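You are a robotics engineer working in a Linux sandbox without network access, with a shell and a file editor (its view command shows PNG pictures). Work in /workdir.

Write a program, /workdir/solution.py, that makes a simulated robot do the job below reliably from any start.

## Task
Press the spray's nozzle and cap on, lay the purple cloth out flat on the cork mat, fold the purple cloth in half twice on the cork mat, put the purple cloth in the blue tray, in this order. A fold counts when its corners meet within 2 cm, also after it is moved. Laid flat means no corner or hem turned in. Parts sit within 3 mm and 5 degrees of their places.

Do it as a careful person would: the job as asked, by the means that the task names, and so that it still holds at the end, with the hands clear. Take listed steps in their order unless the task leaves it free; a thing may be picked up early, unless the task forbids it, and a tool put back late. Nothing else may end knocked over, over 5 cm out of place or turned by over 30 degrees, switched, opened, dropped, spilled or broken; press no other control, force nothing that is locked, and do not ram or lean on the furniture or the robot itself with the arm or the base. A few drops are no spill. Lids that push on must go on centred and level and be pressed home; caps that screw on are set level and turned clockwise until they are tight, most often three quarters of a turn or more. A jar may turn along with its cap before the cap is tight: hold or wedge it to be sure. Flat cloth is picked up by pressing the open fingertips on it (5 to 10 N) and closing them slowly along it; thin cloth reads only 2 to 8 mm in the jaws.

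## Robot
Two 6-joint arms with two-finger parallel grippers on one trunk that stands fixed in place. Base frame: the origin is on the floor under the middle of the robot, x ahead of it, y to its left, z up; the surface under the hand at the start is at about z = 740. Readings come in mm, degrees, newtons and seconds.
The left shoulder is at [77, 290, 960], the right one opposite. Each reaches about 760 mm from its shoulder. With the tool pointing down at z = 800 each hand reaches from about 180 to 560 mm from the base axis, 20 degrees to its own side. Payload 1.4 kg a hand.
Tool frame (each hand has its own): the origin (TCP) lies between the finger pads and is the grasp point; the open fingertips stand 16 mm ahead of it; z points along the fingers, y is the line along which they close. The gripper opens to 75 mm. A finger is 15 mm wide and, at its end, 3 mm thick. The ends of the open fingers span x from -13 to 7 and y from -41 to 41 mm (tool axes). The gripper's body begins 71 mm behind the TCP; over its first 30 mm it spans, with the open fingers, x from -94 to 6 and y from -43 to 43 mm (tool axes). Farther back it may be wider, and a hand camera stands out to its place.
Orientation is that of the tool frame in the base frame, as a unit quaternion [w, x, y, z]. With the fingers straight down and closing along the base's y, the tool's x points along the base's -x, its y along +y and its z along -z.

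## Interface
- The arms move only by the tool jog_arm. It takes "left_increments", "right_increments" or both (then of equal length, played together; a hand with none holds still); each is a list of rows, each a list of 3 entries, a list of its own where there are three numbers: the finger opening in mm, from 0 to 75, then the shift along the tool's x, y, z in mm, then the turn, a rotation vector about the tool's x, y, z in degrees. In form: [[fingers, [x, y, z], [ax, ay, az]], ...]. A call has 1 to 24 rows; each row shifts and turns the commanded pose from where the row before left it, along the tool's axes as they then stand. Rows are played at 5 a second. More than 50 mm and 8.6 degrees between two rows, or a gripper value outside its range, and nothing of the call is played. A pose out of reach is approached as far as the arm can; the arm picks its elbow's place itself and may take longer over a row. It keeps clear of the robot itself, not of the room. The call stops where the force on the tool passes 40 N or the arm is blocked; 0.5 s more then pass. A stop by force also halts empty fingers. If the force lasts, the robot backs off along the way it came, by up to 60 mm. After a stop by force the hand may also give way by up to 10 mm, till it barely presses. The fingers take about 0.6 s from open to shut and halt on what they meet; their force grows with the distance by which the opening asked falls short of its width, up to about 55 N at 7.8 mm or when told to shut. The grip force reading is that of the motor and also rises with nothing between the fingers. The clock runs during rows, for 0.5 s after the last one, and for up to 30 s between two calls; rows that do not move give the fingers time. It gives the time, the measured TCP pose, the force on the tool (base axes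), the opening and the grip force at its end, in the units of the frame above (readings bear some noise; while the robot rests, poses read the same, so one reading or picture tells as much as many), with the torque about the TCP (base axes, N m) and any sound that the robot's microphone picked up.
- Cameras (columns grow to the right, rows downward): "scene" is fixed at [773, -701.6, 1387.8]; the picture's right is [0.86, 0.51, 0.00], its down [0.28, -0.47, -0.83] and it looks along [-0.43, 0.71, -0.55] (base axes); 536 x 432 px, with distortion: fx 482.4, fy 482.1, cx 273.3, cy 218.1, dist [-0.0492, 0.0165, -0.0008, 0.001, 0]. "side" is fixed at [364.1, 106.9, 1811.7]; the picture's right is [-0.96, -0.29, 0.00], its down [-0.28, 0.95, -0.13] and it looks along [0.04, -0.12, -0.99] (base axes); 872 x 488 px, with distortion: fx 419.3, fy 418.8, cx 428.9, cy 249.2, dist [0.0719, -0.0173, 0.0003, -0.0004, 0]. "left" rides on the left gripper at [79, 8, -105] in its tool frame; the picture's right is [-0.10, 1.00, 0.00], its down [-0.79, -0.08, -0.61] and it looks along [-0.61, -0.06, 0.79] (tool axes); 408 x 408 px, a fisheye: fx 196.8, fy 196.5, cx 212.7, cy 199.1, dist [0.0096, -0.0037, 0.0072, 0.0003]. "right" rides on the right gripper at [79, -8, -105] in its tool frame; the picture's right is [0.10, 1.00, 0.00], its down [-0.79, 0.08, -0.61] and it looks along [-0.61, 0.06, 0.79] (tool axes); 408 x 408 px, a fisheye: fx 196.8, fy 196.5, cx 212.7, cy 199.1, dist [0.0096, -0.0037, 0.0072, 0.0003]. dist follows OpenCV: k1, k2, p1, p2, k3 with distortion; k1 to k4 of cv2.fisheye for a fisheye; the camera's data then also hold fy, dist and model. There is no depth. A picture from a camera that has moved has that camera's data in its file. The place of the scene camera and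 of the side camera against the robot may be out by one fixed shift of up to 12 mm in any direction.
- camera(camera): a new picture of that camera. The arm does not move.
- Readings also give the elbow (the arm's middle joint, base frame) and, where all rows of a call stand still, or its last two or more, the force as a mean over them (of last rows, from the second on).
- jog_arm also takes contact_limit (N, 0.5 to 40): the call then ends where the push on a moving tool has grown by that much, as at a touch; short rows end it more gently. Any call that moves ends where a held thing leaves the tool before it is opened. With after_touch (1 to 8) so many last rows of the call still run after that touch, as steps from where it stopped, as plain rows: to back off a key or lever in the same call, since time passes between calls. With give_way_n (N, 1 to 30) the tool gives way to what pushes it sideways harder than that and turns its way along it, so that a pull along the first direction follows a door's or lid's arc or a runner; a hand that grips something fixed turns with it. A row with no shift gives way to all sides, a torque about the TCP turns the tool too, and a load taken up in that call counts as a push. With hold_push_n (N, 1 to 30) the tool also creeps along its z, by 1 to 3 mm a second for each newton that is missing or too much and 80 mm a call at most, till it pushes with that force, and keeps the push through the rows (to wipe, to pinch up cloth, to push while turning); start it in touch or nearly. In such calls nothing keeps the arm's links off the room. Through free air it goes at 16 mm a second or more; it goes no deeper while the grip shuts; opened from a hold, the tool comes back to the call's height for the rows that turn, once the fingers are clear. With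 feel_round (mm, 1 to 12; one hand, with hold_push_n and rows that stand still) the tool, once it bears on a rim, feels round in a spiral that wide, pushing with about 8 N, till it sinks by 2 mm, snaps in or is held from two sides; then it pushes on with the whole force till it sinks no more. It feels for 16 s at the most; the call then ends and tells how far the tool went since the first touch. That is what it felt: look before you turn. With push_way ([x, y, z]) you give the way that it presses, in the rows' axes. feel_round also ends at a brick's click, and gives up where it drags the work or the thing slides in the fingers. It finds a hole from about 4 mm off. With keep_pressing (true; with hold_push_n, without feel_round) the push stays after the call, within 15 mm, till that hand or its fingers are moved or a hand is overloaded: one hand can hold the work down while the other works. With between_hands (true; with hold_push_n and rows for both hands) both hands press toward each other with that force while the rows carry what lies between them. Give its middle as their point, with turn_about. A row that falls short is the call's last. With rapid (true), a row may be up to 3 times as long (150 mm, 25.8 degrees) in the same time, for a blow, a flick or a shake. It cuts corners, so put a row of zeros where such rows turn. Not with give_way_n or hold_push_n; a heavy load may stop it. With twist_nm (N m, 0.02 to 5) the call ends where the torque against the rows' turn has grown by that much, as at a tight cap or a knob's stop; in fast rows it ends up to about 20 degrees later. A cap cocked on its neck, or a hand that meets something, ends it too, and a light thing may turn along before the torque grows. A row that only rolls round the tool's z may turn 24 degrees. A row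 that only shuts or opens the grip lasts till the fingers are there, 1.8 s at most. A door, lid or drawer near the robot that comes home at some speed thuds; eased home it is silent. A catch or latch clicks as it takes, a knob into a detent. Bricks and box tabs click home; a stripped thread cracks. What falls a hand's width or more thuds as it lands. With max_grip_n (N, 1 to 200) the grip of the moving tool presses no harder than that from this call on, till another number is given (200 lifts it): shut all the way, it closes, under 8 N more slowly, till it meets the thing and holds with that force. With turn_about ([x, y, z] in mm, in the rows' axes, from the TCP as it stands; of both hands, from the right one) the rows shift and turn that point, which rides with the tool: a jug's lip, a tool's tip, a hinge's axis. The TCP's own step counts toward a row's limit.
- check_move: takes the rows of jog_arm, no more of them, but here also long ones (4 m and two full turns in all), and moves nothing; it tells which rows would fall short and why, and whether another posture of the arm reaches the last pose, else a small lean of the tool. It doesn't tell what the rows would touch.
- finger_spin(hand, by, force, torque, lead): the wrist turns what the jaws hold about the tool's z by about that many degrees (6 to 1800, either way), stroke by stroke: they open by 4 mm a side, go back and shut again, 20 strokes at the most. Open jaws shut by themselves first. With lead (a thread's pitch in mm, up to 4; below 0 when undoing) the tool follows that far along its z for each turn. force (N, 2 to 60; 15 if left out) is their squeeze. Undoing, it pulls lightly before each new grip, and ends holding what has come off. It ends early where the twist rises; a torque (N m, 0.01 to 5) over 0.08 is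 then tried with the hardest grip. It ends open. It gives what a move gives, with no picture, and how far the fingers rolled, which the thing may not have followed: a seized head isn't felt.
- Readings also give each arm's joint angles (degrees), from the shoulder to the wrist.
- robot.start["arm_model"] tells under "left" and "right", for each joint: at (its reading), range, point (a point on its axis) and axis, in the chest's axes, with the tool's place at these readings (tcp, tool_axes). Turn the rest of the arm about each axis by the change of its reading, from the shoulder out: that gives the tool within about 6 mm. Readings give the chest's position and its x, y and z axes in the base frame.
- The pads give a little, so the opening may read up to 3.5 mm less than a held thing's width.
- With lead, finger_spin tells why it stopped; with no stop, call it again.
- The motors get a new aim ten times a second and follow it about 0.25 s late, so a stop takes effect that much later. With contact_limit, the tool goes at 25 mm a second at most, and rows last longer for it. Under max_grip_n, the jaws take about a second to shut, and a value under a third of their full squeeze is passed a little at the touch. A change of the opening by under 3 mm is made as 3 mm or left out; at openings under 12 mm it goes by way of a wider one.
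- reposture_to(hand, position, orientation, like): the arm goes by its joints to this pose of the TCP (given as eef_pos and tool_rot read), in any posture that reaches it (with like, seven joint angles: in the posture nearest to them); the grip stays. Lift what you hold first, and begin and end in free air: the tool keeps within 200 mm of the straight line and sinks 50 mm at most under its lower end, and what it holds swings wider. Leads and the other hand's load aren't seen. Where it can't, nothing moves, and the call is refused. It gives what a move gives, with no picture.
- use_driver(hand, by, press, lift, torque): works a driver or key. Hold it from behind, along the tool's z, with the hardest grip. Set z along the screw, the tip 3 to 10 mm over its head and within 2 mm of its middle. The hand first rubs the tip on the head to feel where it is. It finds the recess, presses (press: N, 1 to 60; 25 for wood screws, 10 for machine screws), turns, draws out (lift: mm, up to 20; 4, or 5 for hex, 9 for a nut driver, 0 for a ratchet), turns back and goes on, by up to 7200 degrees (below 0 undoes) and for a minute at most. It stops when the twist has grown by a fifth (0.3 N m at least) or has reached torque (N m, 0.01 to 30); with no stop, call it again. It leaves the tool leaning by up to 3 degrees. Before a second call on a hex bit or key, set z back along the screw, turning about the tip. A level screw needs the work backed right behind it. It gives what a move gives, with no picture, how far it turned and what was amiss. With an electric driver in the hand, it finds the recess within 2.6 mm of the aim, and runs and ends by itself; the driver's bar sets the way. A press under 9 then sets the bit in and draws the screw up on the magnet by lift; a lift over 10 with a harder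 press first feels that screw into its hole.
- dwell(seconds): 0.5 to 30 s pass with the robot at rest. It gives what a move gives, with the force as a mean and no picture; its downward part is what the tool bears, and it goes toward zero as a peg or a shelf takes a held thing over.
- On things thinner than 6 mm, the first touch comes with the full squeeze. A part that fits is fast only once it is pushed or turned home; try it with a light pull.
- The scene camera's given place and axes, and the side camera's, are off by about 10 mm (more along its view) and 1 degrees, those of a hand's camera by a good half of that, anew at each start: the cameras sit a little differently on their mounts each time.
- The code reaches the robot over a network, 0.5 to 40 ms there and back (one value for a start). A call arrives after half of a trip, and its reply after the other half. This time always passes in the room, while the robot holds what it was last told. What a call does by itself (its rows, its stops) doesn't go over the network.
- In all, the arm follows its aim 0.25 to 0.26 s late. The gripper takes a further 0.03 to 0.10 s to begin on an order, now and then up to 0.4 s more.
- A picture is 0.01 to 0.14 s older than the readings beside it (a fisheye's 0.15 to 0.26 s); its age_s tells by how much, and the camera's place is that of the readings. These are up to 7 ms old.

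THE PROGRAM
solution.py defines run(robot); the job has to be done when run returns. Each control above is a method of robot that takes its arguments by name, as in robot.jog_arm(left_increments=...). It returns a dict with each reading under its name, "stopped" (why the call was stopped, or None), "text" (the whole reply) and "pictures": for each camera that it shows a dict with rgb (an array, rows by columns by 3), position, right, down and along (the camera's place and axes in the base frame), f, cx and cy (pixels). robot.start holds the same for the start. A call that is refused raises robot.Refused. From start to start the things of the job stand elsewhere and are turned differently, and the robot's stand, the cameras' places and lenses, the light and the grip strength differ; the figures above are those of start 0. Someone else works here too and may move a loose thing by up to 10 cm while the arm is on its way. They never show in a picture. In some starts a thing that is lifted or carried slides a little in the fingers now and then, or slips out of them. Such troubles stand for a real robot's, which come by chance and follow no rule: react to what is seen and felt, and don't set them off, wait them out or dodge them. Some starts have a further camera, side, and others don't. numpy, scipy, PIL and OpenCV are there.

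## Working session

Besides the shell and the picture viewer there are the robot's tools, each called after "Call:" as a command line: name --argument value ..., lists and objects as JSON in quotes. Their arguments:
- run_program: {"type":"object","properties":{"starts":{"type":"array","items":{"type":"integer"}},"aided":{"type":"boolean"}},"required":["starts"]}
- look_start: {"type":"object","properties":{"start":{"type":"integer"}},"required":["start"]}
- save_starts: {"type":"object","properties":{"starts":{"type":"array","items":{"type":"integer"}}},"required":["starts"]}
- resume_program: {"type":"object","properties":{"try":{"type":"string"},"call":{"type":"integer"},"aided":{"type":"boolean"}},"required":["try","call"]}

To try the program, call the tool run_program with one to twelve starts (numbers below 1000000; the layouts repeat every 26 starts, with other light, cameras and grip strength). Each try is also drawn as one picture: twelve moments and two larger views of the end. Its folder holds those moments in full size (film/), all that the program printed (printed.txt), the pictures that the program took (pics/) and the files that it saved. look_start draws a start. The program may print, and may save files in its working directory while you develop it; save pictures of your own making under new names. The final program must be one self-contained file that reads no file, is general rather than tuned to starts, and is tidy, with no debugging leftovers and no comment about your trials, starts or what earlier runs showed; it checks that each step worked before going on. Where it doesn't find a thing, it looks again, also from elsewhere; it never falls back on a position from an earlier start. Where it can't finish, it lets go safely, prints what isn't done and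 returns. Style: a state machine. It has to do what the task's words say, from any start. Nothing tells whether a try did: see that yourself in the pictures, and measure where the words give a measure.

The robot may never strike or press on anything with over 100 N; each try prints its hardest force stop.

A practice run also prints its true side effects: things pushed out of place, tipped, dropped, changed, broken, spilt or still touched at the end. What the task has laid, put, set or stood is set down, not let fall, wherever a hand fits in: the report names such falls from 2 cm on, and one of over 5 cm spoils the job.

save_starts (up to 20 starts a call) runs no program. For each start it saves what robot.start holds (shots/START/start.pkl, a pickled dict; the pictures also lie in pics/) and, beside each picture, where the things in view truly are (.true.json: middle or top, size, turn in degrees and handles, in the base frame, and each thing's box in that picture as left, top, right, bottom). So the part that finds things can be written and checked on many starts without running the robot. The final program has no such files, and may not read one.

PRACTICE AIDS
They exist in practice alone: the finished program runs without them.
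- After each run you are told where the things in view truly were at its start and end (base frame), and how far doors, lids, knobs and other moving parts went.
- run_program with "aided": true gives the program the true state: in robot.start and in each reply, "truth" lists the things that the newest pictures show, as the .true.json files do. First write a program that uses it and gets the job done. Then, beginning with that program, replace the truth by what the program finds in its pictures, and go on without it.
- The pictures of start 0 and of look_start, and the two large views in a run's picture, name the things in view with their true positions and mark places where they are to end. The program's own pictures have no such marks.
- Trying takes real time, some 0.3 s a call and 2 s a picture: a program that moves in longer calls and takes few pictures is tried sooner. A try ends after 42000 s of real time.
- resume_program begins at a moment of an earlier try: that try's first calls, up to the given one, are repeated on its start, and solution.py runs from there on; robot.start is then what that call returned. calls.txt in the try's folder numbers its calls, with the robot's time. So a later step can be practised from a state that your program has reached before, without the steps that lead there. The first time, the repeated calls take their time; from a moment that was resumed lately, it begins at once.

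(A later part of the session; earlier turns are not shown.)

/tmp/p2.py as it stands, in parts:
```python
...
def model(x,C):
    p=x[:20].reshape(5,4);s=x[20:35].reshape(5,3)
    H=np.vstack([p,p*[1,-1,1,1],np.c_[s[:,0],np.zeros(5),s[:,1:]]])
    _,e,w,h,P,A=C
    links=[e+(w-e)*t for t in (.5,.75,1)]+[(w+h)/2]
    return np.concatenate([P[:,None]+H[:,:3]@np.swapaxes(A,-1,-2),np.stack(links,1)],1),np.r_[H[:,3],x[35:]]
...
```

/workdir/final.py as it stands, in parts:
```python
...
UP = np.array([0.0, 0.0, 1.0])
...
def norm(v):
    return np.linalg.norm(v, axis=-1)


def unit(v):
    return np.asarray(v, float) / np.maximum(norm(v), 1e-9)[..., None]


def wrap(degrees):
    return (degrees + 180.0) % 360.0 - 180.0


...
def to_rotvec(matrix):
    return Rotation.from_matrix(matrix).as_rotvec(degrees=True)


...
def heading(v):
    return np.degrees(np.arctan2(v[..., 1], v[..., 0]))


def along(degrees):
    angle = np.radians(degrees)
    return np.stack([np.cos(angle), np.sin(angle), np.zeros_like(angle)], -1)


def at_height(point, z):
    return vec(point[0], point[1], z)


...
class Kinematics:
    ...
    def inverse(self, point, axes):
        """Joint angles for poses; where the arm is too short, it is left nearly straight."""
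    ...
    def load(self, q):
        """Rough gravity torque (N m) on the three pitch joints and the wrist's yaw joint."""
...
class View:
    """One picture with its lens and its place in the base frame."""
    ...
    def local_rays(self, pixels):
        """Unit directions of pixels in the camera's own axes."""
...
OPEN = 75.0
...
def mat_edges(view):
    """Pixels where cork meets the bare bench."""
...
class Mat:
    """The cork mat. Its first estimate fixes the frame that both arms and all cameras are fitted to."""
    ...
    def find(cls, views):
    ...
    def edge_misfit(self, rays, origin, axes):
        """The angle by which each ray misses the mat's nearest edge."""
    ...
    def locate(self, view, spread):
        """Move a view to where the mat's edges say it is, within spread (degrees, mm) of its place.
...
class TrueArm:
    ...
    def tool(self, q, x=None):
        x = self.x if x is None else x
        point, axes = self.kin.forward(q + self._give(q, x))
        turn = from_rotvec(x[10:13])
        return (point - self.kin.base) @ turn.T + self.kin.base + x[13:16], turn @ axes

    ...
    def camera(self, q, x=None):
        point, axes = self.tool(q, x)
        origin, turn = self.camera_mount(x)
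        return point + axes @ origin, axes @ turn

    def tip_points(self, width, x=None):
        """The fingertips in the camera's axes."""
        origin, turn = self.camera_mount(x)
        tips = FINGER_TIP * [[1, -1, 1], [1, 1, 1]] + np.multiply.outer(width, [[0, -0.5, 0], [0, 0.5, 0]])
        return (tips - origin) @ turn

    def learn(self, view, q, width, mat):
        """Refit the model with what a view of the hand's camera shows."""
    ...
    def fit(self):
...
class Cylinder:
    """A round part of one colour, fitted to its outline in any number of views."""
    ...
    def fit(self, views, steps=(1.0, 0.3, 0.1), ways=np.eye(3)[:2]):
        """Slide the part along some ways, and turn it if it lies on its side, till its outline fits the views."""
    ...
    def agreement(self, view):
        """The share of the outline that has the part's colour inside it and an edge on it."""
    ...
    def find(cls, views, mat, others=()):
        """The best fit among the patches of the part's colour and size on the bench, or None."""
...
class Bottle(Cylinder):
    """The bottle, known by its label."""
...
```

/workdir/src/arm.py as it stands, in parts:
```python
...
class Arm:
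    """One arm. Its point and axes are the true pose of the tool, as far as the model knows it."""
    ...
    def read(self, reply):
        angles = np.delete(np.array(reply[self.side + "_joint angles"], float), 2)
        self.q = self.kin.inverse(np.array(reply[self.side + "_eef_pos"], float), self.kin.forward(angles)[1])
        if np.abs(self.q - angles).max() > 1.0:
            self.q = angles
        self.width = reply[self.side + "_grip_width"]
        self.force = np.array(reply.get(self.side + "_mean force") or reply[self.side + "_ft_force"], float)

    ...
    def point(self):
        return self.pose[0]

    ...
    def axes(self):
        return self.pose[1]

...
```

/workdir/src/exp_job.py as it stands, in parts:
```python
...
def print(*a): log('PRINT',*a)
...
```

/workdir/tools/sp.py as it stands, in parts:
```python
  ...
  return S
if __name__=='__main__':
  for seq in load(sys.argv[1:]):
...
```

```bash
cd /workdir && cat > tools/far.py <<'E'
import sys,json,glob,pickle,numpy as np
from PIL import Image
G={'log':lambda *a:None}
for f in ('kin','view','calib','arm','plan','parts'): exec(open(f'src/{f}.py').read(),G)
globals().update({k:v for k,v in G.items() if not k.startswith('__')})
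np.set_printoptions(precision=1,suppress=True,linewidth=200)
st=pickle.load(open('shots/0/start.pkl','rb'))
def pic(f):
    d=json.load(open(f)); d['rgb']=np.array(Image.open(f.replace('.json','.png')).convert('RGB')); return d
def go(d,verbose=True):
    out=[]
    arm=Arm(None,'right',st)
    mat=Mat.find([View(pic(f)) for f in sorted(glob.glob(d+'/pics/00[12]_s*.json'))])
    mo,ma=arm.model.mount
    n=0
    for f in sorted(glob.glob(d+'/pics/*_right.json'),key=lambda f:int(f.split('/')[-1].split('_')[0]))[1:]:
        v=View(pic(f)); axes=v.axes@ma.T; point=v.origin-axes@mo; q=arm.kin.inverse(point,axes)
        far=point[0]>600 and point[2]<990
        before=arm.model.tool(q)[0]
        if all(np.abs(p[0]-q).max()>5 for p in arm.model.poses):
            k=len(arm.model.poses); arm.model.learn(v,q,75.0 if k<7 else 10,mat); l=len(arm.model.poses)-k
        else: l='-'
        if far:
            n+=1
            if n>5: break
            o,a=arm.model.camera(q); v.origin,v.axes=o,a
            info=mat.locate(v,(3.0,15.0))
            rays=v.local_rays(mat_edges(v))
            res=[]
            for j in (1,2,3):
                ds=np.arange(-6,6.01,0.1); sc=[np.mean(np.exp(-(mat.edge_misfit(rays,*arm.model.camera(q+x*np.eye(6)[j]))[0]*197/1.0)**2)) for x in ds] if len(rays) else [0]
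                res.append((round(ds[np.argmax(sc)],1),round(max(sc),2)))
            out.append(f"{f.split('/')[-1]} q {q} learn {l} moved {arm.model.tool(q)[0]-before} n {len(rays)} ok {info is not None} turn {to_rotvec(v.axes@a.T)} shift {v.origin-o} {res}")
    return d+' '+str(arm.model.x.round(2).tolist())+'\n'+'\n'.join(out)
if __name__=='__main__':
    from multiprocessing import Pool
    with Pool(6) as p:
        for r in p.map(go,sys.argv[1:]): print(r)
E
nproc; time OMP_NUM_THREADS=1 tools/py tools/far.py runs/149_start{45,149,97,49,127,19}
```

```text
2
runs/149_start45 [0.15, -0.93, 0.16, 3.99, 0.82, -1.09, 0.27, 0.11, 0.77, 0.79, 0.63, -1.7, 0.4, 25.39, -4.59, -2.9, -0.08, -0.47, -0.87, 0.94, -2.68, -0.85]
102_right.json q [  0.1  57.8  27.3  53.2 102.5  18. ] learn 1 moved [-1.  -0.1 -3.3] n 66 ok True turn [0.5 1.7 0.7] shift [-8.8 -2.4 -5. ] [(np.float64(2.3), np.float64(0.69)), (np.float64(2.2), np.float64(0.73)), (np.float64(2.5), np.float64(0.84))]
105_right.json q [  0.3  58.7  34.3  46.3 102.5  17.8] learn 1 moved [-1.2  0.4 -8.7] n 76 ok True turn [0.4 0.6 0.5] shift [-4.  -2.1 -2.7] [(np.float64(0.9), np.float64(0.79)), (np.float64(0.9), np.float64(0.87)), (np.float64(1.1), np.float64(0.88))]
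108_right.json q [  0.3  55.5  46.6  36.3 102.6  17.7] learn 1 moved [-0.3  0.2 -2.3] n 81 ok True turn [ 0.1 -0.   0.3] shift [-0.2 -0.4 -0.2] [(np.float64(-0.0), np.float64(0.84)), (np.float64(-0.0), np.float64(0.84)), (np.float64(0.1), np.float64(0.89))]
147_right.json q [  0.6  54.6  51.9  33.9 103.   17.4] learn 1 moved [ 0.5 -0.2  3. ] n 97 ok True turn [ 0.  -0.4  0.2] shift [ 1.9 -0.3  1.4] [(np.float64(-0.4), np.float64(0.88)), (np.float64(-0.4), np.float64(0.9)), (np.float64(-0.6), np.float64(0.9))]
151_right.json q [  0.4  55.   47.2  40.1 101.8  17.4] learn - moved [0. 0. 0.] n 102 ok True turn [0.  0.1 0.5] shift [-0.7  1.4 -0.3] [(np.float64(0.2), np.float64(0.57)), (np.float64(0.2), np.float64(0.58)), (np.float64(0.3), np.float64(0.57))]
runs/149_start149 [0.04, -0.04, -0.47, 4.1, 0.85, -0.87, 0.23, 0.09, 1.02, 0.75, 0.56, -1.77, 0.16, 20.7, -0.13, -2.49, 0.29, -0.1, -0.28, -12.24, -0.43, 10.48]
103_right.json q [-3.8 55.7 30.9 50.5 81.6 -9.6] learn 1 moved [-1.   0.  -3.1] n 88 ok True turn [-0.   1.4  0.4] shift [-7.4 -0.4 -3.6] [(np.float64(2.1), np.float64(0.65)), (np.float64(1.9), np.float64(0.79)), (np.float64(2.1), np.float64(0.65))]
107_right.json q [-3.5 59.8 33.1 45.4 81.6 -9.6] learn 1 moved [-1.6  0.6 -9. ] n 94 ok True turn [0.2 0.4 0.4] shift [-5.1 -0.9 -3. ] [(np.float64(1.0), np.float64(0.62)), (np.float64(1.0), np.float64(0.82)), (np.float64(1.3), np.float64(0.7))]
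110_right.json q [ -3.5  54.6  48.   34.7  81.7 -10. ] learn 1 moved [-0.1  0.2 -0.1] n 91 ok True turn [ 0.1 -0.1  0.2] shift [-0.3  0.2 -0.1] [(np.float64(-0.0), np.float64(0.82)), (np.float64(-0.0), np.float64(0.82)), (np.float64(0.1), np.float64(0.83))]
147_right.json q [ -3.9  54.1  53.2  32.   81.2 -10.2] learn 1 moved [ 0.4 -0.1  3.3] n 98 ok True turn [ 0.4 -0.7  0.5] shift [1.2 0.5 1. ] [(np.float64(-0.4), np.float64(0.68)), (np.float64(-0.4), np.float64(0.61)), (np.float64(-0.6), np.float64(0.59))]
151_right.json q [ -3.8  55.1  47.7  39.8  81.5 -10.2] learn 1 moved [-0.3  0.3 -1. ] n 110 ok True turn [ 0.1 -0.   0.2] shift [-0.8  0.  -0.5] [(np.float64(0.1), np.float64(0.8)), (np.float64(0.1), np.float64(0.84)), (np.float64(0.2), np.float64(0.92))]
runs/149_start97 [-0.09, 0.17, -0.51, 4.78, 0.71, -1.13, 0.14, 0.11, 0.8, 0.96, 0.5, -1.64, -0.13, 15.14, 12.57, -5.79, -0.64, 0.02, -0.15, -6.9, 0.26, 3.31]
102_right.json q [-0.9 52.9 36.1 47.5 95.3  7.4] learn 1 moved [-0.8  0.1 -2.1] n 78 ok True turn [0.3 1.3 0.7] shift [-7.3 -0.9 -3.9] [(np.float64(2.0), np.float64(0.7)), (np.float64(1.8), np.float64(0.72)), (np.float64(2.1), np.float64(0.82))]
105_right.json q [-1.1 57.4 36.9 43.3 95.3  7.4] learn - moved [0. 0. 0.] n 85 ok True turn [0.5 1.2 0.9] shift [-8.9 -0.7 -5.1] [(np.float64(2.0), np.float64(0.62)), (np.float64(2.0), np.float64(0.63)), (np.float64(2.4), np.float64(0.76))]
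109_right.json q [-1.3 57.7 43.5 36.6 95.3  7.3] learn 1 moved [-1.2  0.7 -6.2] n 89 ok True turn [0.3 0.4 0.8] shift [-4.3  0.7 -2.5] [(np.float64(0.9), np.float64(0.6)), (np.float64(0.9), np.float64(0.6)), (np.float64(1.2), np.float64(0.6))]
137_right.json q [ 12.4  55.3  48.3  48.4 128.9  57.4] learn 1 moved [-0.8 -0.2 -2.2] n 108 ok True turn [-0.5  0.1 -0. ] shift [-2.7 -0.6 -1.6] [(np.float64(-0.3), np.float64(0.45)), (np.float64(0.4), np.float64(0.47)), (np.float64(0.6), np.float64(0.74))]
243_right.json q [ -0.1  61.7  24.1  52.7 101.5  16.5] learn - moved [0. 0. 0.] n 64 ok True turn [0.4 1.6 0.8] shift [-9.7 -1.7 -5.2] [(np.float64(2.4), np.float64(0.67)), (np.float64(2.4), np.float64(0.74)), (np.float64(2.7), np.float64(0.85))]
runs/149_start49 [-0.05, 0.99, 0.5, -0.69, 1.25, 0.67, 0.03, 0.05, 0.43, 0.89, 0.16, -1.96, -0.1, 5.76, 2.21, -1.15, -0.08, 0.39, -0.05, 2.84, 1.64, -2.47]
136_right.json q [  5.   57.9  27.9  57.8 100.7  15.1] learn 1 moved [ 0.1 -0.3  0.3] n 81 ok True turn [ 0.5 -0.2  0.2] shift [-0.3 -3.6 -0.6] [(np.float64(-0.1), np.float64(0.84)), (np.float64(-0.1), np.float64(0.84)), (np.float64(-0.1), np.float64(0.85))]
139_right.json q [  5.1  54.   45.7  45.7 100.8  15.3] learn 1 moved [-0.2 -0.3 -0.5] n 103 ok True turn [ 0.1  0.1 -0. ] shift [-0.5 -1.1 -0.6] [(np.float64(0.1), np.float64(0.82)), (np.float64(0.1), np.float64(0.82)), (np.float64(0.1), np.float64(0.78))]
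142_right.json q [  5.1  54.2  50.5  39.6 100.8  15.7] learn 1 moved [-0.  -0.1  0.1] n 104 ok True turn [ 0.1 -0.1  0.1] shift [-0.1 -1.  -0.2] [(np.float64(-0.0), np.float64(0.9)), (np.float64(-0.0), np.float64(0.9)), (np.float64(-0.0), np.float64(0.9))]
174_right.json q [  5.1  56.2  50.6  40.5 101.   15.6] learn - moved [0. 0. 0.] n 110 ok True turn [ 0.  -0.6  0.1] shift [2.9 0.3 2.6] [(np.float64(-0.6), np.float64(0.9)), (np.float64(-0.7), np.float64(0.94)), (np.float64(-1.0), np.float64(0.93))]
178_right.json q [  5.1  56.4  48.7  44.2 100.   15.6] learn - moved [0. 0. 0.] n 118 ok True turn [-0.1 -0.2  0.1] shift [0.8 1.  0.8] [(np.float64(-0.2), np.float64(0.74)), (np.float64(-0.2), np.float64(0.75)), (np.float64(-0.2), np.float64(0.73))]
runs/149_start127 [-0.47, 0.44, 0.69, -0.61, 1.26, 0.74, 0.05, 0.04, 0.49, 0.98, 0.01, -1.82, -1.07, -11.38, 37.17, -1.52, -0.07, -0.72, -0.7, 2.86, -6.12, 0.05]
106_right.json q [  0.3  58.1  27.6  57.8  76.5 -17. ] learn 1 moved [ 0.1 -0.  -0.3] n 102 ok True turn [-0. -0. -0.] shift [ 0.4  0.2 -1.3] [(np.float64(-0.0), np.float64(0.91)), (np.float64(-0.0), np.float64(0.91)), (np.float64(-0.0), np.float64(0.91))]
109_right.json q [  0.1  54.3  45.2  46.1  76.1 -17.4] learn 1 moved [-0.1 -0.  -0.7] n 114 ok True turn [-0.1  0.  -0.1] shift [-0.6  0.4 -1.2] [(np.float64(0.2), np.float64(0.94)), (np.float64(0.2), np.float64(0.88)), (np.float64(0.2), np.float64(0.78))]
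112_right.json q [  0.3  54.4  50.9  39.6  76.1 -17.4] learn 1 moved [-0.1 -0.3 -0.4] n 115 ok True turn [-0.1  0.  -0.2] shift [-0.3 -1.  -0.6] [(np.float64(0.1), np.float64(0.67)), (np.float64(0.1), np.float64(0.62)), (np.float64(0.1), np.float64(0.61))]
145_right.json q [  0.6  55.7  51.5  39.9  76.5 -17.6] learn - moved [0. 0. 0.] n 120 ok True turn [ 0.2 -1.1 -0. ] shift [ 2.4 -1.3  0.8] [(np.float64(-0.7), np.float64(0.48)), (np.float64(-0.8), np.float64(0.65)), (np.float64(-1.2), np.float64(0.81))]
149_right.json q [  0.5  56.4  48.8  44.2  76.4 -17.6] learn - moved [0. 0. 0.] n 128 ok True turn [-0.  -0.5 -0.2] shift [-1.3 -0.8  1.5] [(np.float64(-0.2), np.float64(0.77)), (np.float64(-0.2), np.float64(0.86)), (np.float64(-0.4), np.float64(0.94))]
runs/149_start19 [-0.16, -1.02, -0.82, 4.58, 0.73, -0.86, 0.32, 0.08, 0.96, 1.01, 0.6, -1.51, -0.3, 3.41, 20.62, -2.45, -0.44, -0.45, -0.62, -10.19, 1.74, -0.83]
103_right.json q [  0.4  57.3  27.8  52.9 101.4  16. ] learn 1 moved [-1.1  0.  -2.2] n 64 ok True turn [0.2 2.  0.7] shift [-9.5  0.4 -4.6] [(np.float64(2.7), np.float64(0.67)), (np.float64(2.6), np.float64(0.7)), (np.float64(2.8), np.float64(0.74))]
107_right.json q [  0.2  60.5  30.9  47.5 101.5  16.2] learn 1 moved [-1.2  0.6 -5.1] n 69 ok True turn [0.3 1.3 0.9] shift [-7.5  0.7 -3.8] [(np.float64(1.8), np.float64(0.62)), (np.float64(1.8), np.float64(0.61)), (np.float64(2.2), np.float64(0.65))]
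110_right.json q [ -0.   59.6  40.   39.1 101.5  16. ] learn 1 moved [-1.8  1.2 -9.9] n 73 ok True turn [-0.1  0.2  0.5] shift [-1.2  1.1 -0.5] [(np.float64(0.3), np.float64(0.64)), (np.float64(0.3), np.float64(0.64)), (np.float64(0.4), np.float64(0.65))]
130_right.json q [  0.2  53.9  52.5  31.7 102.   16.4] learn 1 moved [ 0.4 -0.2  2.3] n 78 ok True turn [ 0.  -0.1  0.3] shift [ 0.4 -0.2  0.3] [(np.float64(-0.1), np.float64(0.89)), (np.float64(-0.1), np.float64(0.89)), (np.float64(-0.1), np.float64(0.9))]
138_right.json q [  0.2  53.4  49.3  35.4 102.   16.5] learn - moved [0. 0. 0.] n 72 ok True turn [ 0.1 -0.1  0.3] shift [-0.  -0.4 -0.1] [(np.float64(-0.0), np.float64(0.89)), (np.float64(-0.0), np.float64(0.89)), (np.float64(-0.0), np.float64(0.89))]
real	0m9.938s
user	0m16.988s
sys	0m0.476s
```

```bash
cd /workdir && cat > tools/far2.py <<'E'
from far import *
def go(d):
    arm=Arm(None,'right',st)
    mat=Mat.find([View(pic(f)) for f in sorted(glob.glob(d+'/pics/00[12]_s*.json'))])
    mo,ma=arm.model.mount
    views=[];frozen=False
    for f in sorted(glob.glob(d+'/pics/*_right.json'),key=lambda f:int(f.split('/')[-1].split('_')[0]))[1:40]:
        v=View(pic(f)); axes=v.axes@ma.T; point=v.origin-axes@mo; q=arm.kin.inverse(point,axes)
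        frozen|=point[0]>600 and point[2]<990
        if not frozen and all(np.abs(p[0]-q).max()>5 for p in arm.model.poses):
            k=len(arm.model.poses); arm.model.learn(v,q,75.0 if k<10 else 10,mat)
        views.append((f,v,q))
    out=[]
    for f,v,q in views:
        rays=v.local_rays(mat_edges(v))
        if len(rays)<30: continue
        ds=np.arange(-4,4.01,0.1); sc=[np.mean(np.exp(-(mat.edge_misfit(rays,*arm.model.camera(q+x*np.eye(6)[3]))[0]*197/1.0)**2)) for x in ds]
        o,a=arm.model.camera(q); v.origin,v.axes=o,a
        info=mat.locate(v,(3.0,15.0))
        out.append(f"{f.split('/')[-1][:4]} q {q} tilt {180-q[1]-q[2]-q[3]:.0f} load {arm.kin.load(q).round(2).tolist()} n {len(rays)} d3 {ds[np.argmax(sc)]:.1f} {max(sc):.2f} turn {to_rotvec(v.axes@a.T)} shift {v.origin-o}")
    return d+' '+str(mat.centre)+str(arm.model.x.round(2).tolist())+'\n'+'\n'.join(out[:24])
if __name__=='__main__':
    from multiprocessing import Pool
    with Pool(2) as p:
        for r in p.map(go,sys.argv[1:]): print(r)
E
time OMP_NUM_THREADS=1 tools/py tools/far2.py runs/149_start{97,49}
```

```text
runs/149_start97 [485.8 -61.1 743. ][-0.08, 0.48, 0.73, 4.22, 0.75, -1.03, 0.04, 0.03, 0.51, 0.92, 0.57, -1.7, -0.11, 17.09, 12.18, -5.02, -0.65, 0.1, -0.12, -7.32, 0.32, 3.64]
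029_ q [  0.3  22.7  74.4  82.8  89.8 -19.3] tilt 0 load [8.11, 4.91, 0.0, 0.0] n 191 d3 -0.2 0.67 turn [-0.  -0.2  0.1] shift [0.8 1.5 1.2]
032_ q [ 11.8  22.9  83.7  59.1  79.7 -45.9] tilt 14 load [8.46, 5.23, 0.3, 0.07] n 271 d3 0.1 0.82 turn [-0.   0.1  0. ] shift [ 0.5 -0.9  0.4]
036_ q [ 18.4  33.1  73.2  54.  111.6  33.9] tilt 20 load [9.86, 5.33, 0.4, -0.15] n 168 d3 0.0 0.97 turn [0. 0. 0.] shift [ 0.1 -0.1  0.1]
040_ q [ 33.8  27.7  99.5  48.9 108.  -53.5] tilt 4 load [8.47, 4.61, 0.08, -0.13] n 229 d3 0.1 0.53 turn [-0.2 -0.4 -0. ] shift [-2.9 -1.6 -1.3]
044_ q [ 5.  20.5 85.7 66.2 72.4 44.6] tilt 8 load [7.99, 5.1, 0.16, 0.12] n 265 d3 0.1 0.70 turn [-0.2  0.1  0.3] shift [0.5 3.1 1.4]
047_ q [ -0.   20.8  86.5  37.3  72.5 -24. ] tilt 35 load [8.57, 5.62, 0.69, 0.12] n 162 d3 -0.1 0.76 turn [-0.  -0.2  0.1] shift [-1.2  1.2  1. ]
051_ q [  2.8  14.  101.6  60.   67.9 -24.3] tilt 4 load [6.94, 4.93, 0.09, 0.15] n 215 d3 -0.1 0.75 turn [ 0.1 -0.1 -0.1] shift [-0.1 -1.7 -1.3]
056_ q [-2.4  6.9 95.7 73.5 89.5 12.9] tilt 4 load [6.02, 5.03, 0.08, 0.0] n 238 d3 0.0 0.56 turn [-0.  -0.   0.2] shift [-0.5  2.1  1.5]
060_ q [-17.2  19.5  78.9  64.9  75.  -49. ] tilt 17 load [8.03, 5.27, 0.34, 0.11] n 179 d3 -0.1 0.87 turn [ 0.   0.  -0.1] shift [-0.1 -1.3 -0.1]
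063_ q [ 12.9  28.6  65.8  69.5 106.   56.5] tilt 16 load [9.17, 5.21, 0.33, -0.11] n 148 d3 -0.1 0.84 turn [-0.  -0.1  0.1] shift [ 0.   1.2 -0.4]
067_ q [  0.5  23.7 108.6  25.7 107.2  44.2] tilt 22 load [8.12, 4.79, 0.45, -0.12] n 131 d3 0.1 0.66 turn [-0.1  0.1 -0.2] shift [-0.2  1.4 -0.5]
070_ q [-15.1  22.2 110.8  24.1  73.3 -41.2] tilt 23 load [7.9, 4.78, 0.46, 0.12] n 178 d3 0.0 0.77 turn [ 0.   0.  -0.2] shift [-1.5  1.5 -1.8]
074_ q [-11.6  18.9 117.7   3.3  76.2 -17.5] tilt 40 load [7.61, 4.93, 0.77, 0.1] n 146 d3 0.1 0.68 turn [-0.2 -0.3 -0.5] shift [-7.7 -0.7  0.7]
077_ q [-11.6  23.9 120.7  -5.2  76.2 -17.5] tilt 41 load [7.88, 4.52, 0.78, 0.1] n 143 d3 -0.1 0.86 turn [-0.1  0.  -0.1] shift [-2.1 -1.9  1.5]
081_ q [-11.6  28.8 122.5 -11.9  76.5 -17.1] tilt 41 load [8.1, 4.11, 0.78, 0.1] n 136 d3 0.0 0.94 turn [-0.  0. -0.] shift [ 0.1 -1.   0.5]
092_ q [-11.8  32.6 123.8 -16.9  76.5 -17.2] tilt 40 load [8.23, 3.78, 0.78, 0.1] n 121 d3 0.0 0.96 turn [-0.   0.   0.1] shift [-0.2  0.4 -0.1]
096_ q [-11.7  32.6 124.  -17.3  76.9 -17.2] tilt 41 load [8.23, 3.77, 0.78, 0.09] n 134 d3 0.1 0.96 turn [0.  0.  0.1] shift [-0.1  0.1 -0.3]
102_ q [-0.9 52.9 36.1 47.5 95.3  7.4] tilt 43 load [12.22, 5.61, 0.83, -0.04] n 78 d3 2.4 0.87 turn [0.3 1.6 0.7] shift [-8.6 -1.  -4.5]
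105_ q [-1.1 57.4 36.9 43.3 95.3  7.4] tilt 42 load [12.67, 5.69, 0.81, -0.04] n 85 d3 2.8 0.81 turn [0.4 1.5 0.9] shift [-10.3  -0.9  -5.9]
109_ q [-1.3 57.7 43.5 36.6 95.3  7.3] tilt 42 load [12.75, 5.75, 0.81, -0.04] n 89 d3 2.6 0.75 turn [0.3 1.2 0.8] shift [-8.9  0.5 -5.4]
134_ q [-16.7  48.5  45.7  62.2  60.2 -55.3] tilt 24 load [11.54, 5.34, 0.46, 0.2] n 164 d3 -1.2 0.43 turn [-0.4  0.4 -0.1] shift [-8.4 -2.4 -0.1]
137_ q [ 12.4  55.3  48.3  48.4 128.9  57.4] tilt 28 load [12.28, 5.47, 0.53, -0.26] n 108 d3 2.5 0.44 turn [-0.6  1.   0.2] shift [-9.   1.6 -7.6]
142_ q [-1.8  7.4 95.9 72.2 90.6 15.1] tilt 4 load [6.11, 5.04, 0.09, -0.0] n 246 d3 0.0 0.81 turn [-0.2 -0.1  0.1] shift [0.2 2.1 1. ]
145_ q [-16.5  18.5  80.2  63.8  75.  -48.5] tilt 18 load [7.92, 5.29, 0.36, 0.11] n 182 d3 0.0 0.96 turn [ 0.   0.1 -0. ] shift [ 0.3 -0.7  0.2]
runs/149_start49 [498.  -22.5 743. ][-0.01, 0.92, 0.51, -0.62, 1.23, 0.77, 0.03, 0.04, 0.46, 0.94, 0.13, -1.94, -0.01, 6.16, 1.52, -1.48, -0.05, 0.39, -0.03, 2.93, 1.74, -2.57]
034_ q [  6.1  23.   74.1  82.6  89.9 -13. ] tilt 0 load [8.15, 4.92, 0.0, 0.0] n 185 d3 -0.2 0.92 turn [ 0.1 -0.1 -0.2] shift [-0.1 -0.5  0.3]
037_ q [ 17.9  27.9  77.2  64.3  79.2 -41.6] tilt 11 load [9.04, 5.16, 0.22, 0.08] n 266 d3 -0.1 0.72 turn [-0.  -0.  -0.1] shift [ 0.4 -1.4  0.4]
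041_ q [ 23.5  41.2  60.6  64.8 111.3  37.2] tilt 13 load [10.67, 5.21, 0.27, -0.15] n 172 d3 0.0 0.96 turn [-0. -0. -0.] shift [ 0.   0.1 -0. ]
045_ q [ 38.8  36.7  86.7  59.5 107.1 -50.2] tilt -3 load [9.54, 4.6, -0.06, -0.12] n 231 d3 0.1 0.65 turn [-0.2 -0.2 -0.1] shift [-1.1 -0.6 -1. ]
049_ q [11.9 23.9 82.1 69.1 71.6 49.7] tilt 5 load [8.4, 5.04, 0.1, 0.13] n 258 d3 0.1 0.72 turn [-0.3  0.1  0.3] shift [0.3 3.2 0.9]
052_ q [  6.6  23.8  83.8  40.9  75.1 -19.6] tilt 31 load [8.9, 5.56, 0.62, 0.11] n 170 d3 0.0 0.73 turn [ 0.  -0.1  0.2] shift [-0.4  1.3 -0.2]
056_ q [ 10.4  17.   98.7  61.5  67.1 -18.6] tilt 3 load [7.32, 4.9, 0.06, 0.16] n 209 d3 0.0 0.82 turn [ 0.1 -0.1 -0. ] shift [-0.  -1.3 -0.8]
061_ q [ 6.  12.2 90.1 78.8 88.3 20.1] tilt -1 load [6.67, 4.92, -0.03, 0.01] n 238 d3 -0.1 0.92 turn [-0.  -0.1 -0. ] shift [-0.3  0.7  1.2]
065_ q [ -9.   21.3  77.6  67.4  76.4 -42.5] tilt 14 load [8.21, 5.21, 0.28, 0.1] n 179 d3 0.0 0.88 turn [-0.  0. -0.] shift [ 0.2 -1.1  0.2]
068_ q [ 17.8  39.4  49.6  81.9 105.4  59.9] tilt 9 load [10.23, 4.97, 0.19, -0.11] n 172 d3 0.1 0.56 turn [-0.  -0.   0.2] shift [-0.7  2.  -0.2]
072_ q [ 12.8  13.  124.9  24.7 105.6  40.1] tilt 17 load [6.31, 4.45, 0.36, -0.11] n 231 d3 0.1 0.47 turn [-0.1 -0.1  0.2] shift [-0.3  1.5 -1.6]
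075_ q [ -1.2  11.3 127.   22.3  74.1 -36.5] tilt 19 load [6.09, 4.47, 0.4, 0.11] n 202 d3 0.1 0.95 turn [-0.1  0.1  0. ] shift [ 0.2 -0.2  0.4]
079_ q [  4.6   6.1 135.2   1.9  88.   -1.6] tilt 37 load [5.53, 4.65, 0.73, 0.01] n 180 d3 0.0 0.85 turn [-0.1 -0.3 -0.3] shift [-5.1  0.3 -0.8]
082_ q [  4.9  12.9 138.9  -9.2  88.6  -1.1] tilt 37 load [5.89, 4.04, 0.73, 0.01] n 155 d3 0.0 0.90 turn [-0.1 -0.3 -0.2] shift [-5.   0.4 -0.4]
086_ q [  4.9  19.5 140.5 -17.5  88.6  -1.2] tilt 38 load [6.25, 3.49, 0.74, 0.01] n 139 d3 0.0 0.86 turn [-0.  -0.1 -0. ] shift [ 1.4  0.1 -0.4]
091_ q [ 5.9 12.  90.2 77.7 88.8 20.1] tilt 0 load [6.67, 4.94, 0.0, 0.01] n 242 d3 -0.2 0.96 turn [-0.  -0.2 -0.1] shift [-0.   0.6  0.6]
095_ q [ -9.2  21.1  77.6  67.6  76.  -42.3] tilt 14 load [8.19, 5.21, 0.28, 0.1] n 179 d3 0.0 0.94 turn [-0.  0.  0.] shift [ 0.  -0.6  0.6]
098_ q [ 17.8  39.   49.8  81.6 105.7  60. ] tilt 10 load [10.19, 4.98, 0.2, -0.11] n 172 d3 0.0 0.52 turn [ 0.  -0.1  0.3] shift [-0.   2.1 -0.8]
102_ q [  4.5  12.  126.2  23.9 105.8  39.2] tilt 18 load [6.17, 4.45, 0.37, -0.11] n 153 d3 0.1 0.67 turn [-0.3  0.1 -0.1] shift [-0.   1.5 -0. ]
105_ q [-10.1  10.6 127.8  22.9  73.8 -37.8] tilt 19 load [5.98, 4.45, 0.38, 0.12] n 179 d3 0.1 0.94 turn [-0.1  0.1  0.1] shift [ 0.2 -0.3  0.5]
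109_ q [ -3.5   4.9 136.3   1.8  89.4  -0.3] tilt 37 load [5.36, 4.65, 0.73, 0.0] n 144 d3 0.1 0.91 turn [-0.   0.1 -0.1] shift [-3.4 -1.1  1.5]
112_ q [ -3.4  11.8 140.   -9.1  89.5  -0.2] tilt 37 load [5.73, 4.04, 0.73, 0.0] n 129 d3 -0.1 0.93 turn [0.1 0.3 0.2] shift [-3.7 -4.2  3.9]
115_ q [ -3.4  18.4 142.  -17.8  89.6   0.2] tilt 37 load [6.07, 3.45, 0.73, 0.0] n 129 d3 0.0 0.94 turn [-0.  -0.  -0.1] shift [ 0.1 -0.2  0.1]
127_ q [ -3.6  24.  142.9 -24.2  89.6   0.1] tilt 37 load [6.33, 2.97, 0.73, 0.0] n 123 d3 -0.1 0.87 turn [0.  0.  0.2] shift [-0.2  0.6 -0. ]
real	0m4.623s
user	0m7.957s
sys	0m0.201s
```

```bash
cd /workdir && for s in 19 45 71 97 123 149 49 127; do grep -m1 "find Bottle" runs/149_start$s/dev.txt | cut -c1-200;  grep -m2 -i "mat" runs/149_start$s/dev.txt | cut -c1-200; done; python3 - <<'E'
import json,glob
for s in (0,19,23,45):
    for f in glob.glob(f'shots/{s}/pics/*scene*.true.json'):
        d=json.load(open(f))
        L=d if isinstance(d,list) else d.get('things',d)
        for t in (L if isinstance(L,list) else L.items()):
            if 'mat' in str(t)[:60]: print(s,str(t)[:300])
E
```

```text
[54]    find Bottle [([658.7, -306.8, 783.5], 0.85), ([658.8, -306.7, 783.5], 0.84)]
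[284] END 437.6 {'finding the mat': 1, 'putting the nozzle on': 4, 'pressing the nozzle home': 1} wall 462
[54]    find Bottle [([680.5, -323.0, 783.5], 0.82), ([394.2, -405.3, 783.5], 0.04), ([680.5, -322.9, 783.5], 0.82)]
[411] END 437.7 {'finding the mat': 1, 'putting the nozzle on': 2} wall 435
[54]    find Bottle [([676.4, -313.3, 783.5], 0.82), ([676.6, -312.9, 783.5], 0.81)]
[388] END 421.0 {'finding the mat': 1, 'putting the nozzle on': 3, 'standing the nozzle up': 1} wall 415
[54]    find Bottle [([669.1, -312.2, 783.5], 0.85), ([669.0, -312.0, 783.5], 0.84)]
[279] END 315.5 {'finding the mat': 1, 'putting the nozzle on': 1, 'putting the cap on': 2, 'standing the cap up': 1} wall 306
[54]    find Bottle [([664.4, -316.8, 783.5], 0.83), ([664.4, -316.6, 783.5], 0.83)]
[304] END 336.7 {'finding the mat': 1, 'putting the nozzle on': 2, 'putting the cap on': 1, 'standing the cap up': 1} wall 312
[54]    find Bottle [([678.0, -321.6, 783.5], 0.8), ([677.9, -321.6, 783.5], 0.81)]
[404] END 439.7 {'finding the mat': 1, 'putting the nozzle on': 4, 'standing the nozzle up': 2} wall 425
[57]    find Bottle [([659.3, -269.9, 783.5], 0.82), ([659.3, -270.2, 783.5], 0.82)]
[387] END 445.4 {'finding the mat': 1, 'putting the nozzle on': 2, 'putting the cap on': 1, 'standing the cap up': 1} wall 435
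[57]    find Bottle [([641.4, -249.9, 783.5], 0.7), ([641.6, -249.7, 783.5], 0.69)]
[542] END 580.7 {'finding the mat': 1, 'putting the nozzle on': 3} wall 555
0 {'name': 'cork mat', 'top': [438.0, -20.0, 743.0], 'size': [370.0, 350.0], 'yaw': -90.0}
19 {'name': 'cork mat', 'top': [488.0, -70.0, 743.0], 'size': [370.0, 350.0], 'yaw': -90.0}
23 {'name': 'cork mat', 'top': [488.0, -20.0, 743.0], 'size': [370.0, 350.0], 'yaw': -90.0}
```

```bash
cd /workdir && cat > tools/far3.py <<'E'
from far import *
def go(d):
    arm=Arm(None,'right',st); M=arm.model
    mat=Mat.find([View(pic(f)) for f in sorted(glob.glob(d+'/pics/00[12]_s*.json'))])
    mo,ma=M.mount
    views=[];frozen=False
    for f in sorted(glob.glob(d+'/pics/*_right.json'),key=lambda f:int(f.split('/')[-1].split('_')[0]))[1:32]:
        v=View(pic(f)); axes=v.axes@ma.T; point=v.origin-axes@mo; q=arm.kin.inverse(point,axes)
        far=point[0]>600 and point[2]<990
        frozen|=far
        if not frozen and all(np.abs(p[0]-q).max()>5 for p in M.poses):
            k=len(M.poses); M.learn(v,q,75.0 if k<10 else 10,mat)
        rays=v.local_rays(mat_edges(v))
        if len(rays)>30: views.append((q,rays[::2],far))
    x0=M.x.copy(); out=[]
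    qf=[q for q,r,far in views if far][2]; p0=M.tool(qf)[0]
    Q=np.array([q for q,r,f in views]); q0=Q[:10].mean(0)
    def trial(name,spread,extra,n):
        def mis(s,parts=False):
            x=M.USUAL+s[:22]*spread
            o,a=M.camera(extra(Q,s[22:]),x)
            r=[(lambda m:m[0]*m[1])(mat.edge_misfit(v[1],o[i],a[i]))*197/0.5 for i,v in enumerate(views)]
            if parts: return r
            r=np.concatenate(r); r=np.sign(r)*np.sqrt(2*np.log1p(r*r/4)*2)/2
            return np.concatenate([r,s,(unit(M.tip_points(OPEN,x))-np.median(M.tips,axis=0)).ravel()/0.001])
        f=least_squares(mis,np.r_[(x0-M.USUAL)/spread,np.zeros(n)],max_nfev=25)
        x=M.USUAL+f.x[:22]*spread; r=mis(f.x,True)
        out.append(f"{name} cost {f.cost:.0f} far {[round(float(np.median(np.abs(k))*0.5),2) for k,v in zip(r,views) if v[2]][:5]} tool {M.tool(extra(qf[None],f.x[22:])[0],x)[0]-p0} zero {x[1:4]} give {x[6:9].round(2).tolist()} pitch {x[11]:.1f} cam {x[19:22]} extra {f.x[22:].round(2).tolist()}")
    trial('plain',M.SPREAD,lambda Q,e:Q,0)
    S=M.SPREAD.copy(); S[1:4]=6; trial('zeros',S,lambda Q,e:Q,0)
    S=M.SPREAD.copy(); S[6:8]=0.3; trial('gives',S,lambda Q,e:Q,0)
    trial('scale',M.SPREAD,lambda Q,e:Q+np.pad(0.03*e*(Q-q0)[:,1:4],[(0,0),(1,2)]),3)
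    trial('quad',M.SPREAD,lambda Q,e:Q+np.pad(e*((Q-q0)[:,1:4]/40)**2,[(0,0),(1,2)]),3)
    trial('step',M.SPREAD,lambda Q,e:Q+np.pad(2*e*(Q[:,1:2]>45),[(0,0),(1,2)]),3)
    return d+'\n'+'\n'.join(out)
if __name__=='__main__':
    from multiprocessing import Pool
    with Pool(2) as p:
        for r in p.map(go,sys.argv[1:]): print(r)
E
time OMP_NUM_THREADS=1 tools/py tools/far3.py runs/149_start{97,123,45,49}
```

```text
runs/149_start97
plain cost 568 far [10.78, 12.15, 10.43, 1.28] tool [ 1.5 -0.6 -3.9] zero [0.2 1.8 3.5] give [0.11, -0.06, 0.19] pitch -1.9 cam [-7.1  0.1  2.7] extra []
zeros cost 567 far [10.78, 12.15, 10.43, 1.27] tool [ 1.5 -0.6 -3.9] zero [0.1 1.9 3.5] give [0.11, -0.06, 0.19] pitch -1.9 cam [-7.1  0.1  2.8] extra []
gives cost 564 far [10.74, 12.14, 10.43, 1.27] tool [ 1.5 -0.5 -4. ] zero [-0.2  2.1  3.6] give [0.13, -0.08, 0.22] pitch -1.9 cam [-7.2  0.2  2.8] extra []
scale cost 547 far [10.47, 11.58, 9.68, 0.87] tool [ 1.7 -0.7 -5.4] zero [0.4 1.6 3.5] give [-0.04, 0.14, 0.12] pitch -1.6 cam [-7.1  0.2  2.8] extra [0.86, 0.0, -0.02]
quad cost 508 far [8.22, 8.95, 7.11, 0.17] tool [ 1.4 -1.1 -9.5] zero [-0.7  1.6  4. ] give [0.12, 0.0, 0.24] pitch -1.5 cam [-6.8  0.   2.7] extra [0.74, 0.07, -0.05]
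step cost 403 far [1.0, 2.51, 0.6, 0.32] tool [ -4.9  -1.1 -12. ] zero [-0.3  1.3  4.2] give [0.04, 0.05, 0.98] pitch -1.8 cam [-7.2  0.3  2.8] extra [0.42, 0.37, 0.21]
runs/149_start123
plain cost 471 far [13.91, 15.28, 13.98, 9.49, 9.97] tool [ 1.  -0.8 -2.2] zero [-1.   1.9  3.8] give [0.12, -0.04, 0.53] pitch -1.5 cam [-0.6 -9.7 -8.3] extra []
zeros cost 469 far [13.92, 15.29, 13.99, 9.49, 9.97] tool [ 1.1 -0.8 -2.3] zero [-1.2  2.   3.8] give [0.12, -0.04, 0.53] pitch -1.5 cam [-0.6 -9.7 -8.3] extra []
gives cost 468 far [13.74, 15.1, 13.79, 9.3, 9.79] tool [ 1.1 -0.8 -2.7] zero [-1.5  2.2  3.9] give [0.15, -0.07, 0.53] pitch -1.4 cam [-0.6 -9.6 -8.2] extra []
scale cost 455 far [13.6, 14.58, 13.0, 8.6, 9.19] tool [ 1.5 -0.6 -4.6] zero [-0.7  1.3  3.8] give [0.02, 0.14, 0.56] pitch -1.4 cam [-0.8 -9.5 -8.2] extra [0.76, 0.15, 0.06]
quad cost 271 far [0.79, 0.32, 0.21, 0.57, 0.49] tool [ -4.8   0.7 -21. ] zero [-0.5  1.6  3.8] give [0.16, -0.09, 0.85] pitch -2.0 cam [-1.4 -9.7 -8. ] extra [1.36, 0.7, -0.37]
step cost 284 far [0.18, 1.21, 1.63, 0.71, 0.13] tool [ -0.4   0.2 -19.8] zero [-0.3  1.8  3.8] give [0.07, -0.04, 0.61] pitch -1.7 cam [-0.5 -9.5 -8.3] extra [3.41, -5.12, 3.49]
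runs/149_start45
plain cost 650 far [9.34, 7.34, 3.64, 1.39, 2.18] tool [ -2.1   0.6 -10.3] zero [-1.5  1.7  3.1] give [0.27, 0.06, 0.85] pitch -2.1 cam [ 0.9 -2.6 -1.5] extra []
zeros cost 649 far [9.42, 7.47, 3.78, 1.36, 2.32] tool [ -1.9   0.5 -10.2] zero [-1.9  1.9  3.2] give [0.28, 0.05, 0.88] pitch -2.0 cam [ 0.9 -2.6 -1.4] extra []
gives cost 628 far [9.32, 7.36, 3.61, 1.38, 2.1] tool [ -1.3   0.6 -11.3] zero [-3.1  2.5  3.3] give [0.34, 0.0, 0.79] pitch -1.7 cam [ 0.8 -2.6 -1.3] extra []
scale cost 612 far [8.75, 6.64, 3.05, 1.84, 1.6] tool [ -1.2   0.7 -12.2] zero [-0.9  2.4  2.6] give [0.01, 0.19, 1.01] pitch -1.5 cam [ 0.7 -2.6 -1.2] extra [1.54, 0.04, 0.18]
quad cost 395 far [0.11, 0.19, 0.89, 2.31, 0.4] tool [ -2.1   0.6 -12.9] zero [-1.4  2.2  3.5] give [0.09, 0.05, 0.81] pitch -1.4 cam [ 0.6 -2.6 -1.4] extra [1.17, 0.87, -0.29]
step cost 391 far [0.87, 0.69, 1.34, 1.47, 0.63] tool [-6.4 -1.2  4.5] zero [-0.9  2.2  3.6] give [0.07, 0.02, 0.47] pitch -1.4 cam [ 1.1 -2.5 -1.6] extra [1.44, -3.94, 4.44]
runs/149_start49
plain cost 341 far [0.37, 1.11, 0.36, 3.23, 0.23] tool [ 1.3 -0.6 -0.5] zero [ 0.1  1.4 -0.9] give [0.05, 0.02, 0.45] pitch -1.9 cam [ 2.9  1.9 -3.3] extra []
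zeros cost 340 far [0.37, 1.1, 0.36, 3.23, 0.23] tool [ 1.3 -0.6 -0.5] zero [ 0.1  1.4 -0.9] give [0.05, 0.02, 0.45] pitch -1.9 cam [ 2.9  1.9 -3.3] extra []
gives cost 341 far [0.37, 1.1, 0.36, 3.23, 0.23] tool [ 1.3 -0.6 -0.5] zero [ 0.   1.4 -0.9] give [0.06, 0.01, 0.46] pitch -1.9 cam [ 2.9  1.9 -3.3] extra []
scale cost 335 far [0.4, 1.03, 0.35, 3.12, 0.24] tool [ 0.  -0.7  0.5] zero [ 0.2  1.6 -1. ] give [0.03, 0.02, 0.07] pitch -2.0 cam [ 2.9  1.9 -3.2] extra [-0.18, -0.26, -0.31]
quad cost 331 far [0.49, 1.16, 0.55, 2.93, 0.18] tool [ 1.4 -0.7  0.1] zero [ 0.2  1.5 -1. ] give [0.05, -0.03, 0.67] pitch -1.8 cam [ 3.1  2.  -3.5] extra [-0.26, 0.02, -0.09]
step cost 335 far [0.28, 0.8, 0.19, 3.12, 0.16] tool [-5.8 -1.6  6.9] zero [ 0.3  1.2 -1. ] give [0.06, 0.02, 0.44] pitch -1.9 cam [ 3.   1.9 -3.4] extra [-1.36, 1.66, -0.43]
real	0m11.649s
user	0m20.973s
sys	0m0.184s
```

```bash
cd /workdir && cat > tools/far4.py <<'E'
from far import *
import re
def go(d):
    arm=Arm(None,'right',st); M=arm.model
    mat=Mat.find([View(pic(f)) for f in sorted(glob.glob(d+'/pics/00[12]_s*.json'))])
    mo,ma=M.mount
    txt=open(d+'/dev.txt').read()
    closes=[np.array(m.split(),float) for m in re.findall(r'close bottle \[([^\]]*)\]',txt)]
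    mis=re.search(r'MISALIGN ahead (\S+) side (\S+) z (\S+)',txt)
    if not mis: return d+' none'
    n=0;out=[]
    for f in sorted(glob.glob(d+'/pics/*_right.json'),key=lambda f:int(f.split('/')[-1].split('_')[0]))[1:]:
        v=View(pic(f)); axes=v.axes@ma.T; point=v.origin-axes@mo; q=arm.kin.inverse(point,axes)
        p=M.tool(q)[0]
        over=norm((p-closes[0])[:2])<30 and 860<p[2]<975
        if p[2]>772 and all(np.abs(k[0]-q).max()>5 for k in M.poses): M.learn(v,q,75.0 if len(M.poses)<12 else 10,mat)
        if over:
            n+=1
            if n<3: continue
            v.origin,v.axes=M.camera(q)
            b=Bottle(closes[2]).fit([v],(2.5,1,.3,.1)); c2=b.centre.copy()
            s=unit(b.centre-v.origin); y=unit(np.cross(s,UP)); w=np.cross(y,s)
            b.fit([v],(0.8,0.4,.15),[s*3,y*.5,w*.5])
            a=unit(at_height(s,0)); dd=b.centre-c2
            ah,sd,z=map(float,mis.groups())
            return f"{d[5:]} c2-log {c2-closes[2]} elev {s[2]:.2f} agree {b.agreement(v):.2f} mis {ah} {z} -> {ah-dd@a:.1f} {z+dd[2]:.1f}   d {dd@a:.1f} {dd[2]:.1f}"
    return d+' no'
if __name__=='__main__':
    from multiprocessing import Pool
    with Pool(2) as p:
        for r in p.map(go,sys.argv[1:]): print(r)
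E
time OMP_NUM_THREADS=1 tools/py tools/far4.py runs/149_start*; grep -l MISALIGN runs/1[2-4]?_start*/dev.txt | sed 's/_start.*//' | uniq -c; ls runs/147_start*/pics | head -3
```

```text
149_start101 c2-log [ 0.1 -0.4  0. ] elev -0.78 agree 0.70 mis 1.8 -2.3 -> -8.5 -14.8   d 10.3 -12.5
149_start123 c2-log [ 7.2 -2.2  0. ] elev -0.73 agree 0.87 mis -1.0 0.1 -> 2.3 4.2   d -3.3 4.1
149_start127 c2-log [0.5 0.2 0. ] elev -0.72 agree 0.81 mis 3.6 -2.3 -> 3.3 -2.6   d 0.3 -0.3
149_start149 c2-log [ 0.2 -0.1  0. ] elev -0.78 agree 0.81 mis -4.6 4.3 -> -8.5 -1.4   d 3.9 -5.7
149_start19 c2-log [0.2 0.4 0. ] elev -0.77 agree 0.86 mis -6.3 8.1 -> -10.5 2.2   d 4.2 -5.9
149_start23 c2-log [-0.1 -0.3  0. ] elev -0.76 agree 0.81 mis 1.3 -2.5 -> 0.4 -3.9   d 0.9 -1.4
149_start309 c2-log [-0.7 -0.1  0. ] elev -0.74 agree 0.81 mis 2.9 -2.2 -> -0.4 -6.3   d 3.3 -4.1
149_start45 c2-log [ 0.1 -0.3  0. ] elev -0.73 agree 0.86 mis -5.9 5.8 -> -10.2 0.5   d 4.3 -5.3
149_start49 c2-log [0.4 0.  0. ] elev -0.73 agree 0.58 mis 2.0 -1.9 -> 1.7 -2.2   d 0.3 -0.3
149_start71 c2-log [0.2 0.3 0. ] elev -0.75 agree 0.83 mis 1.1 -1.2 -> 1.8 -0.2   d -0.7 1.0
149_start75 c2-log [ 0.1 -0.1  0. ] elev -0.74 agree 0.72 mis 2.7 -1.8 -> -8.4 -13.6   d 11.1 -11.8
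149_start97 c2-log [ 0.3 -0.1  0. ] elev -0.76 agree 0.87 mis -0.3 0.1 -> -1.3 -1.2   d 1.0 -1.3
     11 runs/140
      1 runs/141
     12 runs/142
     12 runs/143
     12 runs/149
real	0m9.859s
user	0m18.220s
sys	0m0.271s
ls: cannot access 'runs/147_start*/pics': No such file or directory
```

```bash
cd /workdir && python3 - <<'E'
s=open('tools/far4.py').read()
s=s.replace("def go(d):","""class B2(Bottle):
    front=np.zeros(3)
    def contour(self,view):
        p,n,l=Cylinder.contour(self,view)
        return p,n,l*((p-self.centre)@B2.front>-0.2*self.radius)
def go(d):""")
s=s.replace("b.fit([v],(0.8,0.4,.15),[s*3,y*.5,w*.5])","B2.front=along(float(re.search(r'push \\(.*\\) (\\S+)',txt).group(1))); b=B2(b.centre).fit([v],(0.8,0.4,.15),[s*3,y,w*.5])")
s=s.replace("{ah-dd@a:.1f} {z+dd[2]:.1f}","{ah+dd@a:.1f} {z+dd[2]:.1f} side {sd} {sd-dd@y:.1f} off {wrap(heading(B2.front)-heading(-s)):.0f}")
open('tools/far4.py','w').write(s)
E
ls -d runs/14[0-8]_start*/pics | sed 's/_start.*//' | uniq -c; time OMP_NUM_THREADS=1 tools/py tools/far4.py runs/149_start* 
```

```text
     12 runs/140
     12 runs/141
     12 runs/142
     12 runs/143
     12 runs/148
149_start101 c2-log [ 0.1 -0.4  0. ] elev -0.78 agree 0.79 mis 1.8 -2.3 -> 1.9 -2.8 side 0.3 0.6 off 89   d 0.1 -0.5
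149_start123 c2-log [ 7.2 -2.2  0. ] elev -0.73 agree 0.87 mis -1.0 0.1 -> -4.3 4.2 side 0.6 0.6 off 1   d -3.3 4.1
149_start127 c2-log [0.5 0.2 0. ] elev -0.72 agree 0.82 mis 3.6 -2.3 -> 2.9 -1.4 side 0.4 0.4 off 42   d -0.7 0.9
149_start149 c2-log [ 0.2 -0.1  0. ] elev -0.78 agree 0.82 mis -4.6 4.3 -> -0.7 -1.4 side 1.5 1.6 off -23   d 3.9 -5.7
149_start19 c2-log [0.2 0.4 0. ] elev -0.77 agree 0.86 mis -6.3 8.1 -> -2.2 2.2 side 0.3 0.3 off 5   d 4.1 -5.9
149_start23 c2-log [-0.1 -0.3  0. ] elev -0.76 agree 0.82 mis 1.3 -2.5 -> 0.2 -1.1 side -0.4 -0.0 off 49   d -1.1 1.4
149_start309 c2-log [-0.7 -0.1  0. ] elev -0.74 agree 0.83 mis 2.9 -2.2 -> 1.5 -0.8 side -0.5 0.5 off 68   d -1.4 1.4
149_start45 c2-log [ 0.1 -0.3  0. ] elev -0.73 agree 0.86 mis -5.9 5.8 -> -1.6 0.5 side 0.5 0.7 off 3   d 4.3 -5.3
149_start49 c2-log [0.4 0.  0. ] elev -0.73 agree 0.84 mis 2.0 -1.9 -> 1.8 -1.7 side 0.1 0.2 off 84   d -0.2 0.2
149_start71 c2-log [0.2 0.3 0. ] elev -0.75 agree 0.83 mis 1.1 -1.2 -> 0.4 -0.2 side 0.7 0.7 off -18   d -0.7 1.0
149_start75 c2-log [ 0.1 -0.1  0. ] elev -0.74 agree 0.86 mis 2.7 -1.8 -> 1.1 -0.0 side -0.1 0.1 off 84   d -1.6 1.8
149_start97 c2-log [ 0.3 -0.1  0. ] elev -0.76 agree 0.87 mis -0.3 0.1 -> 0.4 -0.9 side 1.3 1.3 off -7   d 0.7 -1.0
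real	0m9.290s
user	0m17.695s
sys	0m0.182s
```

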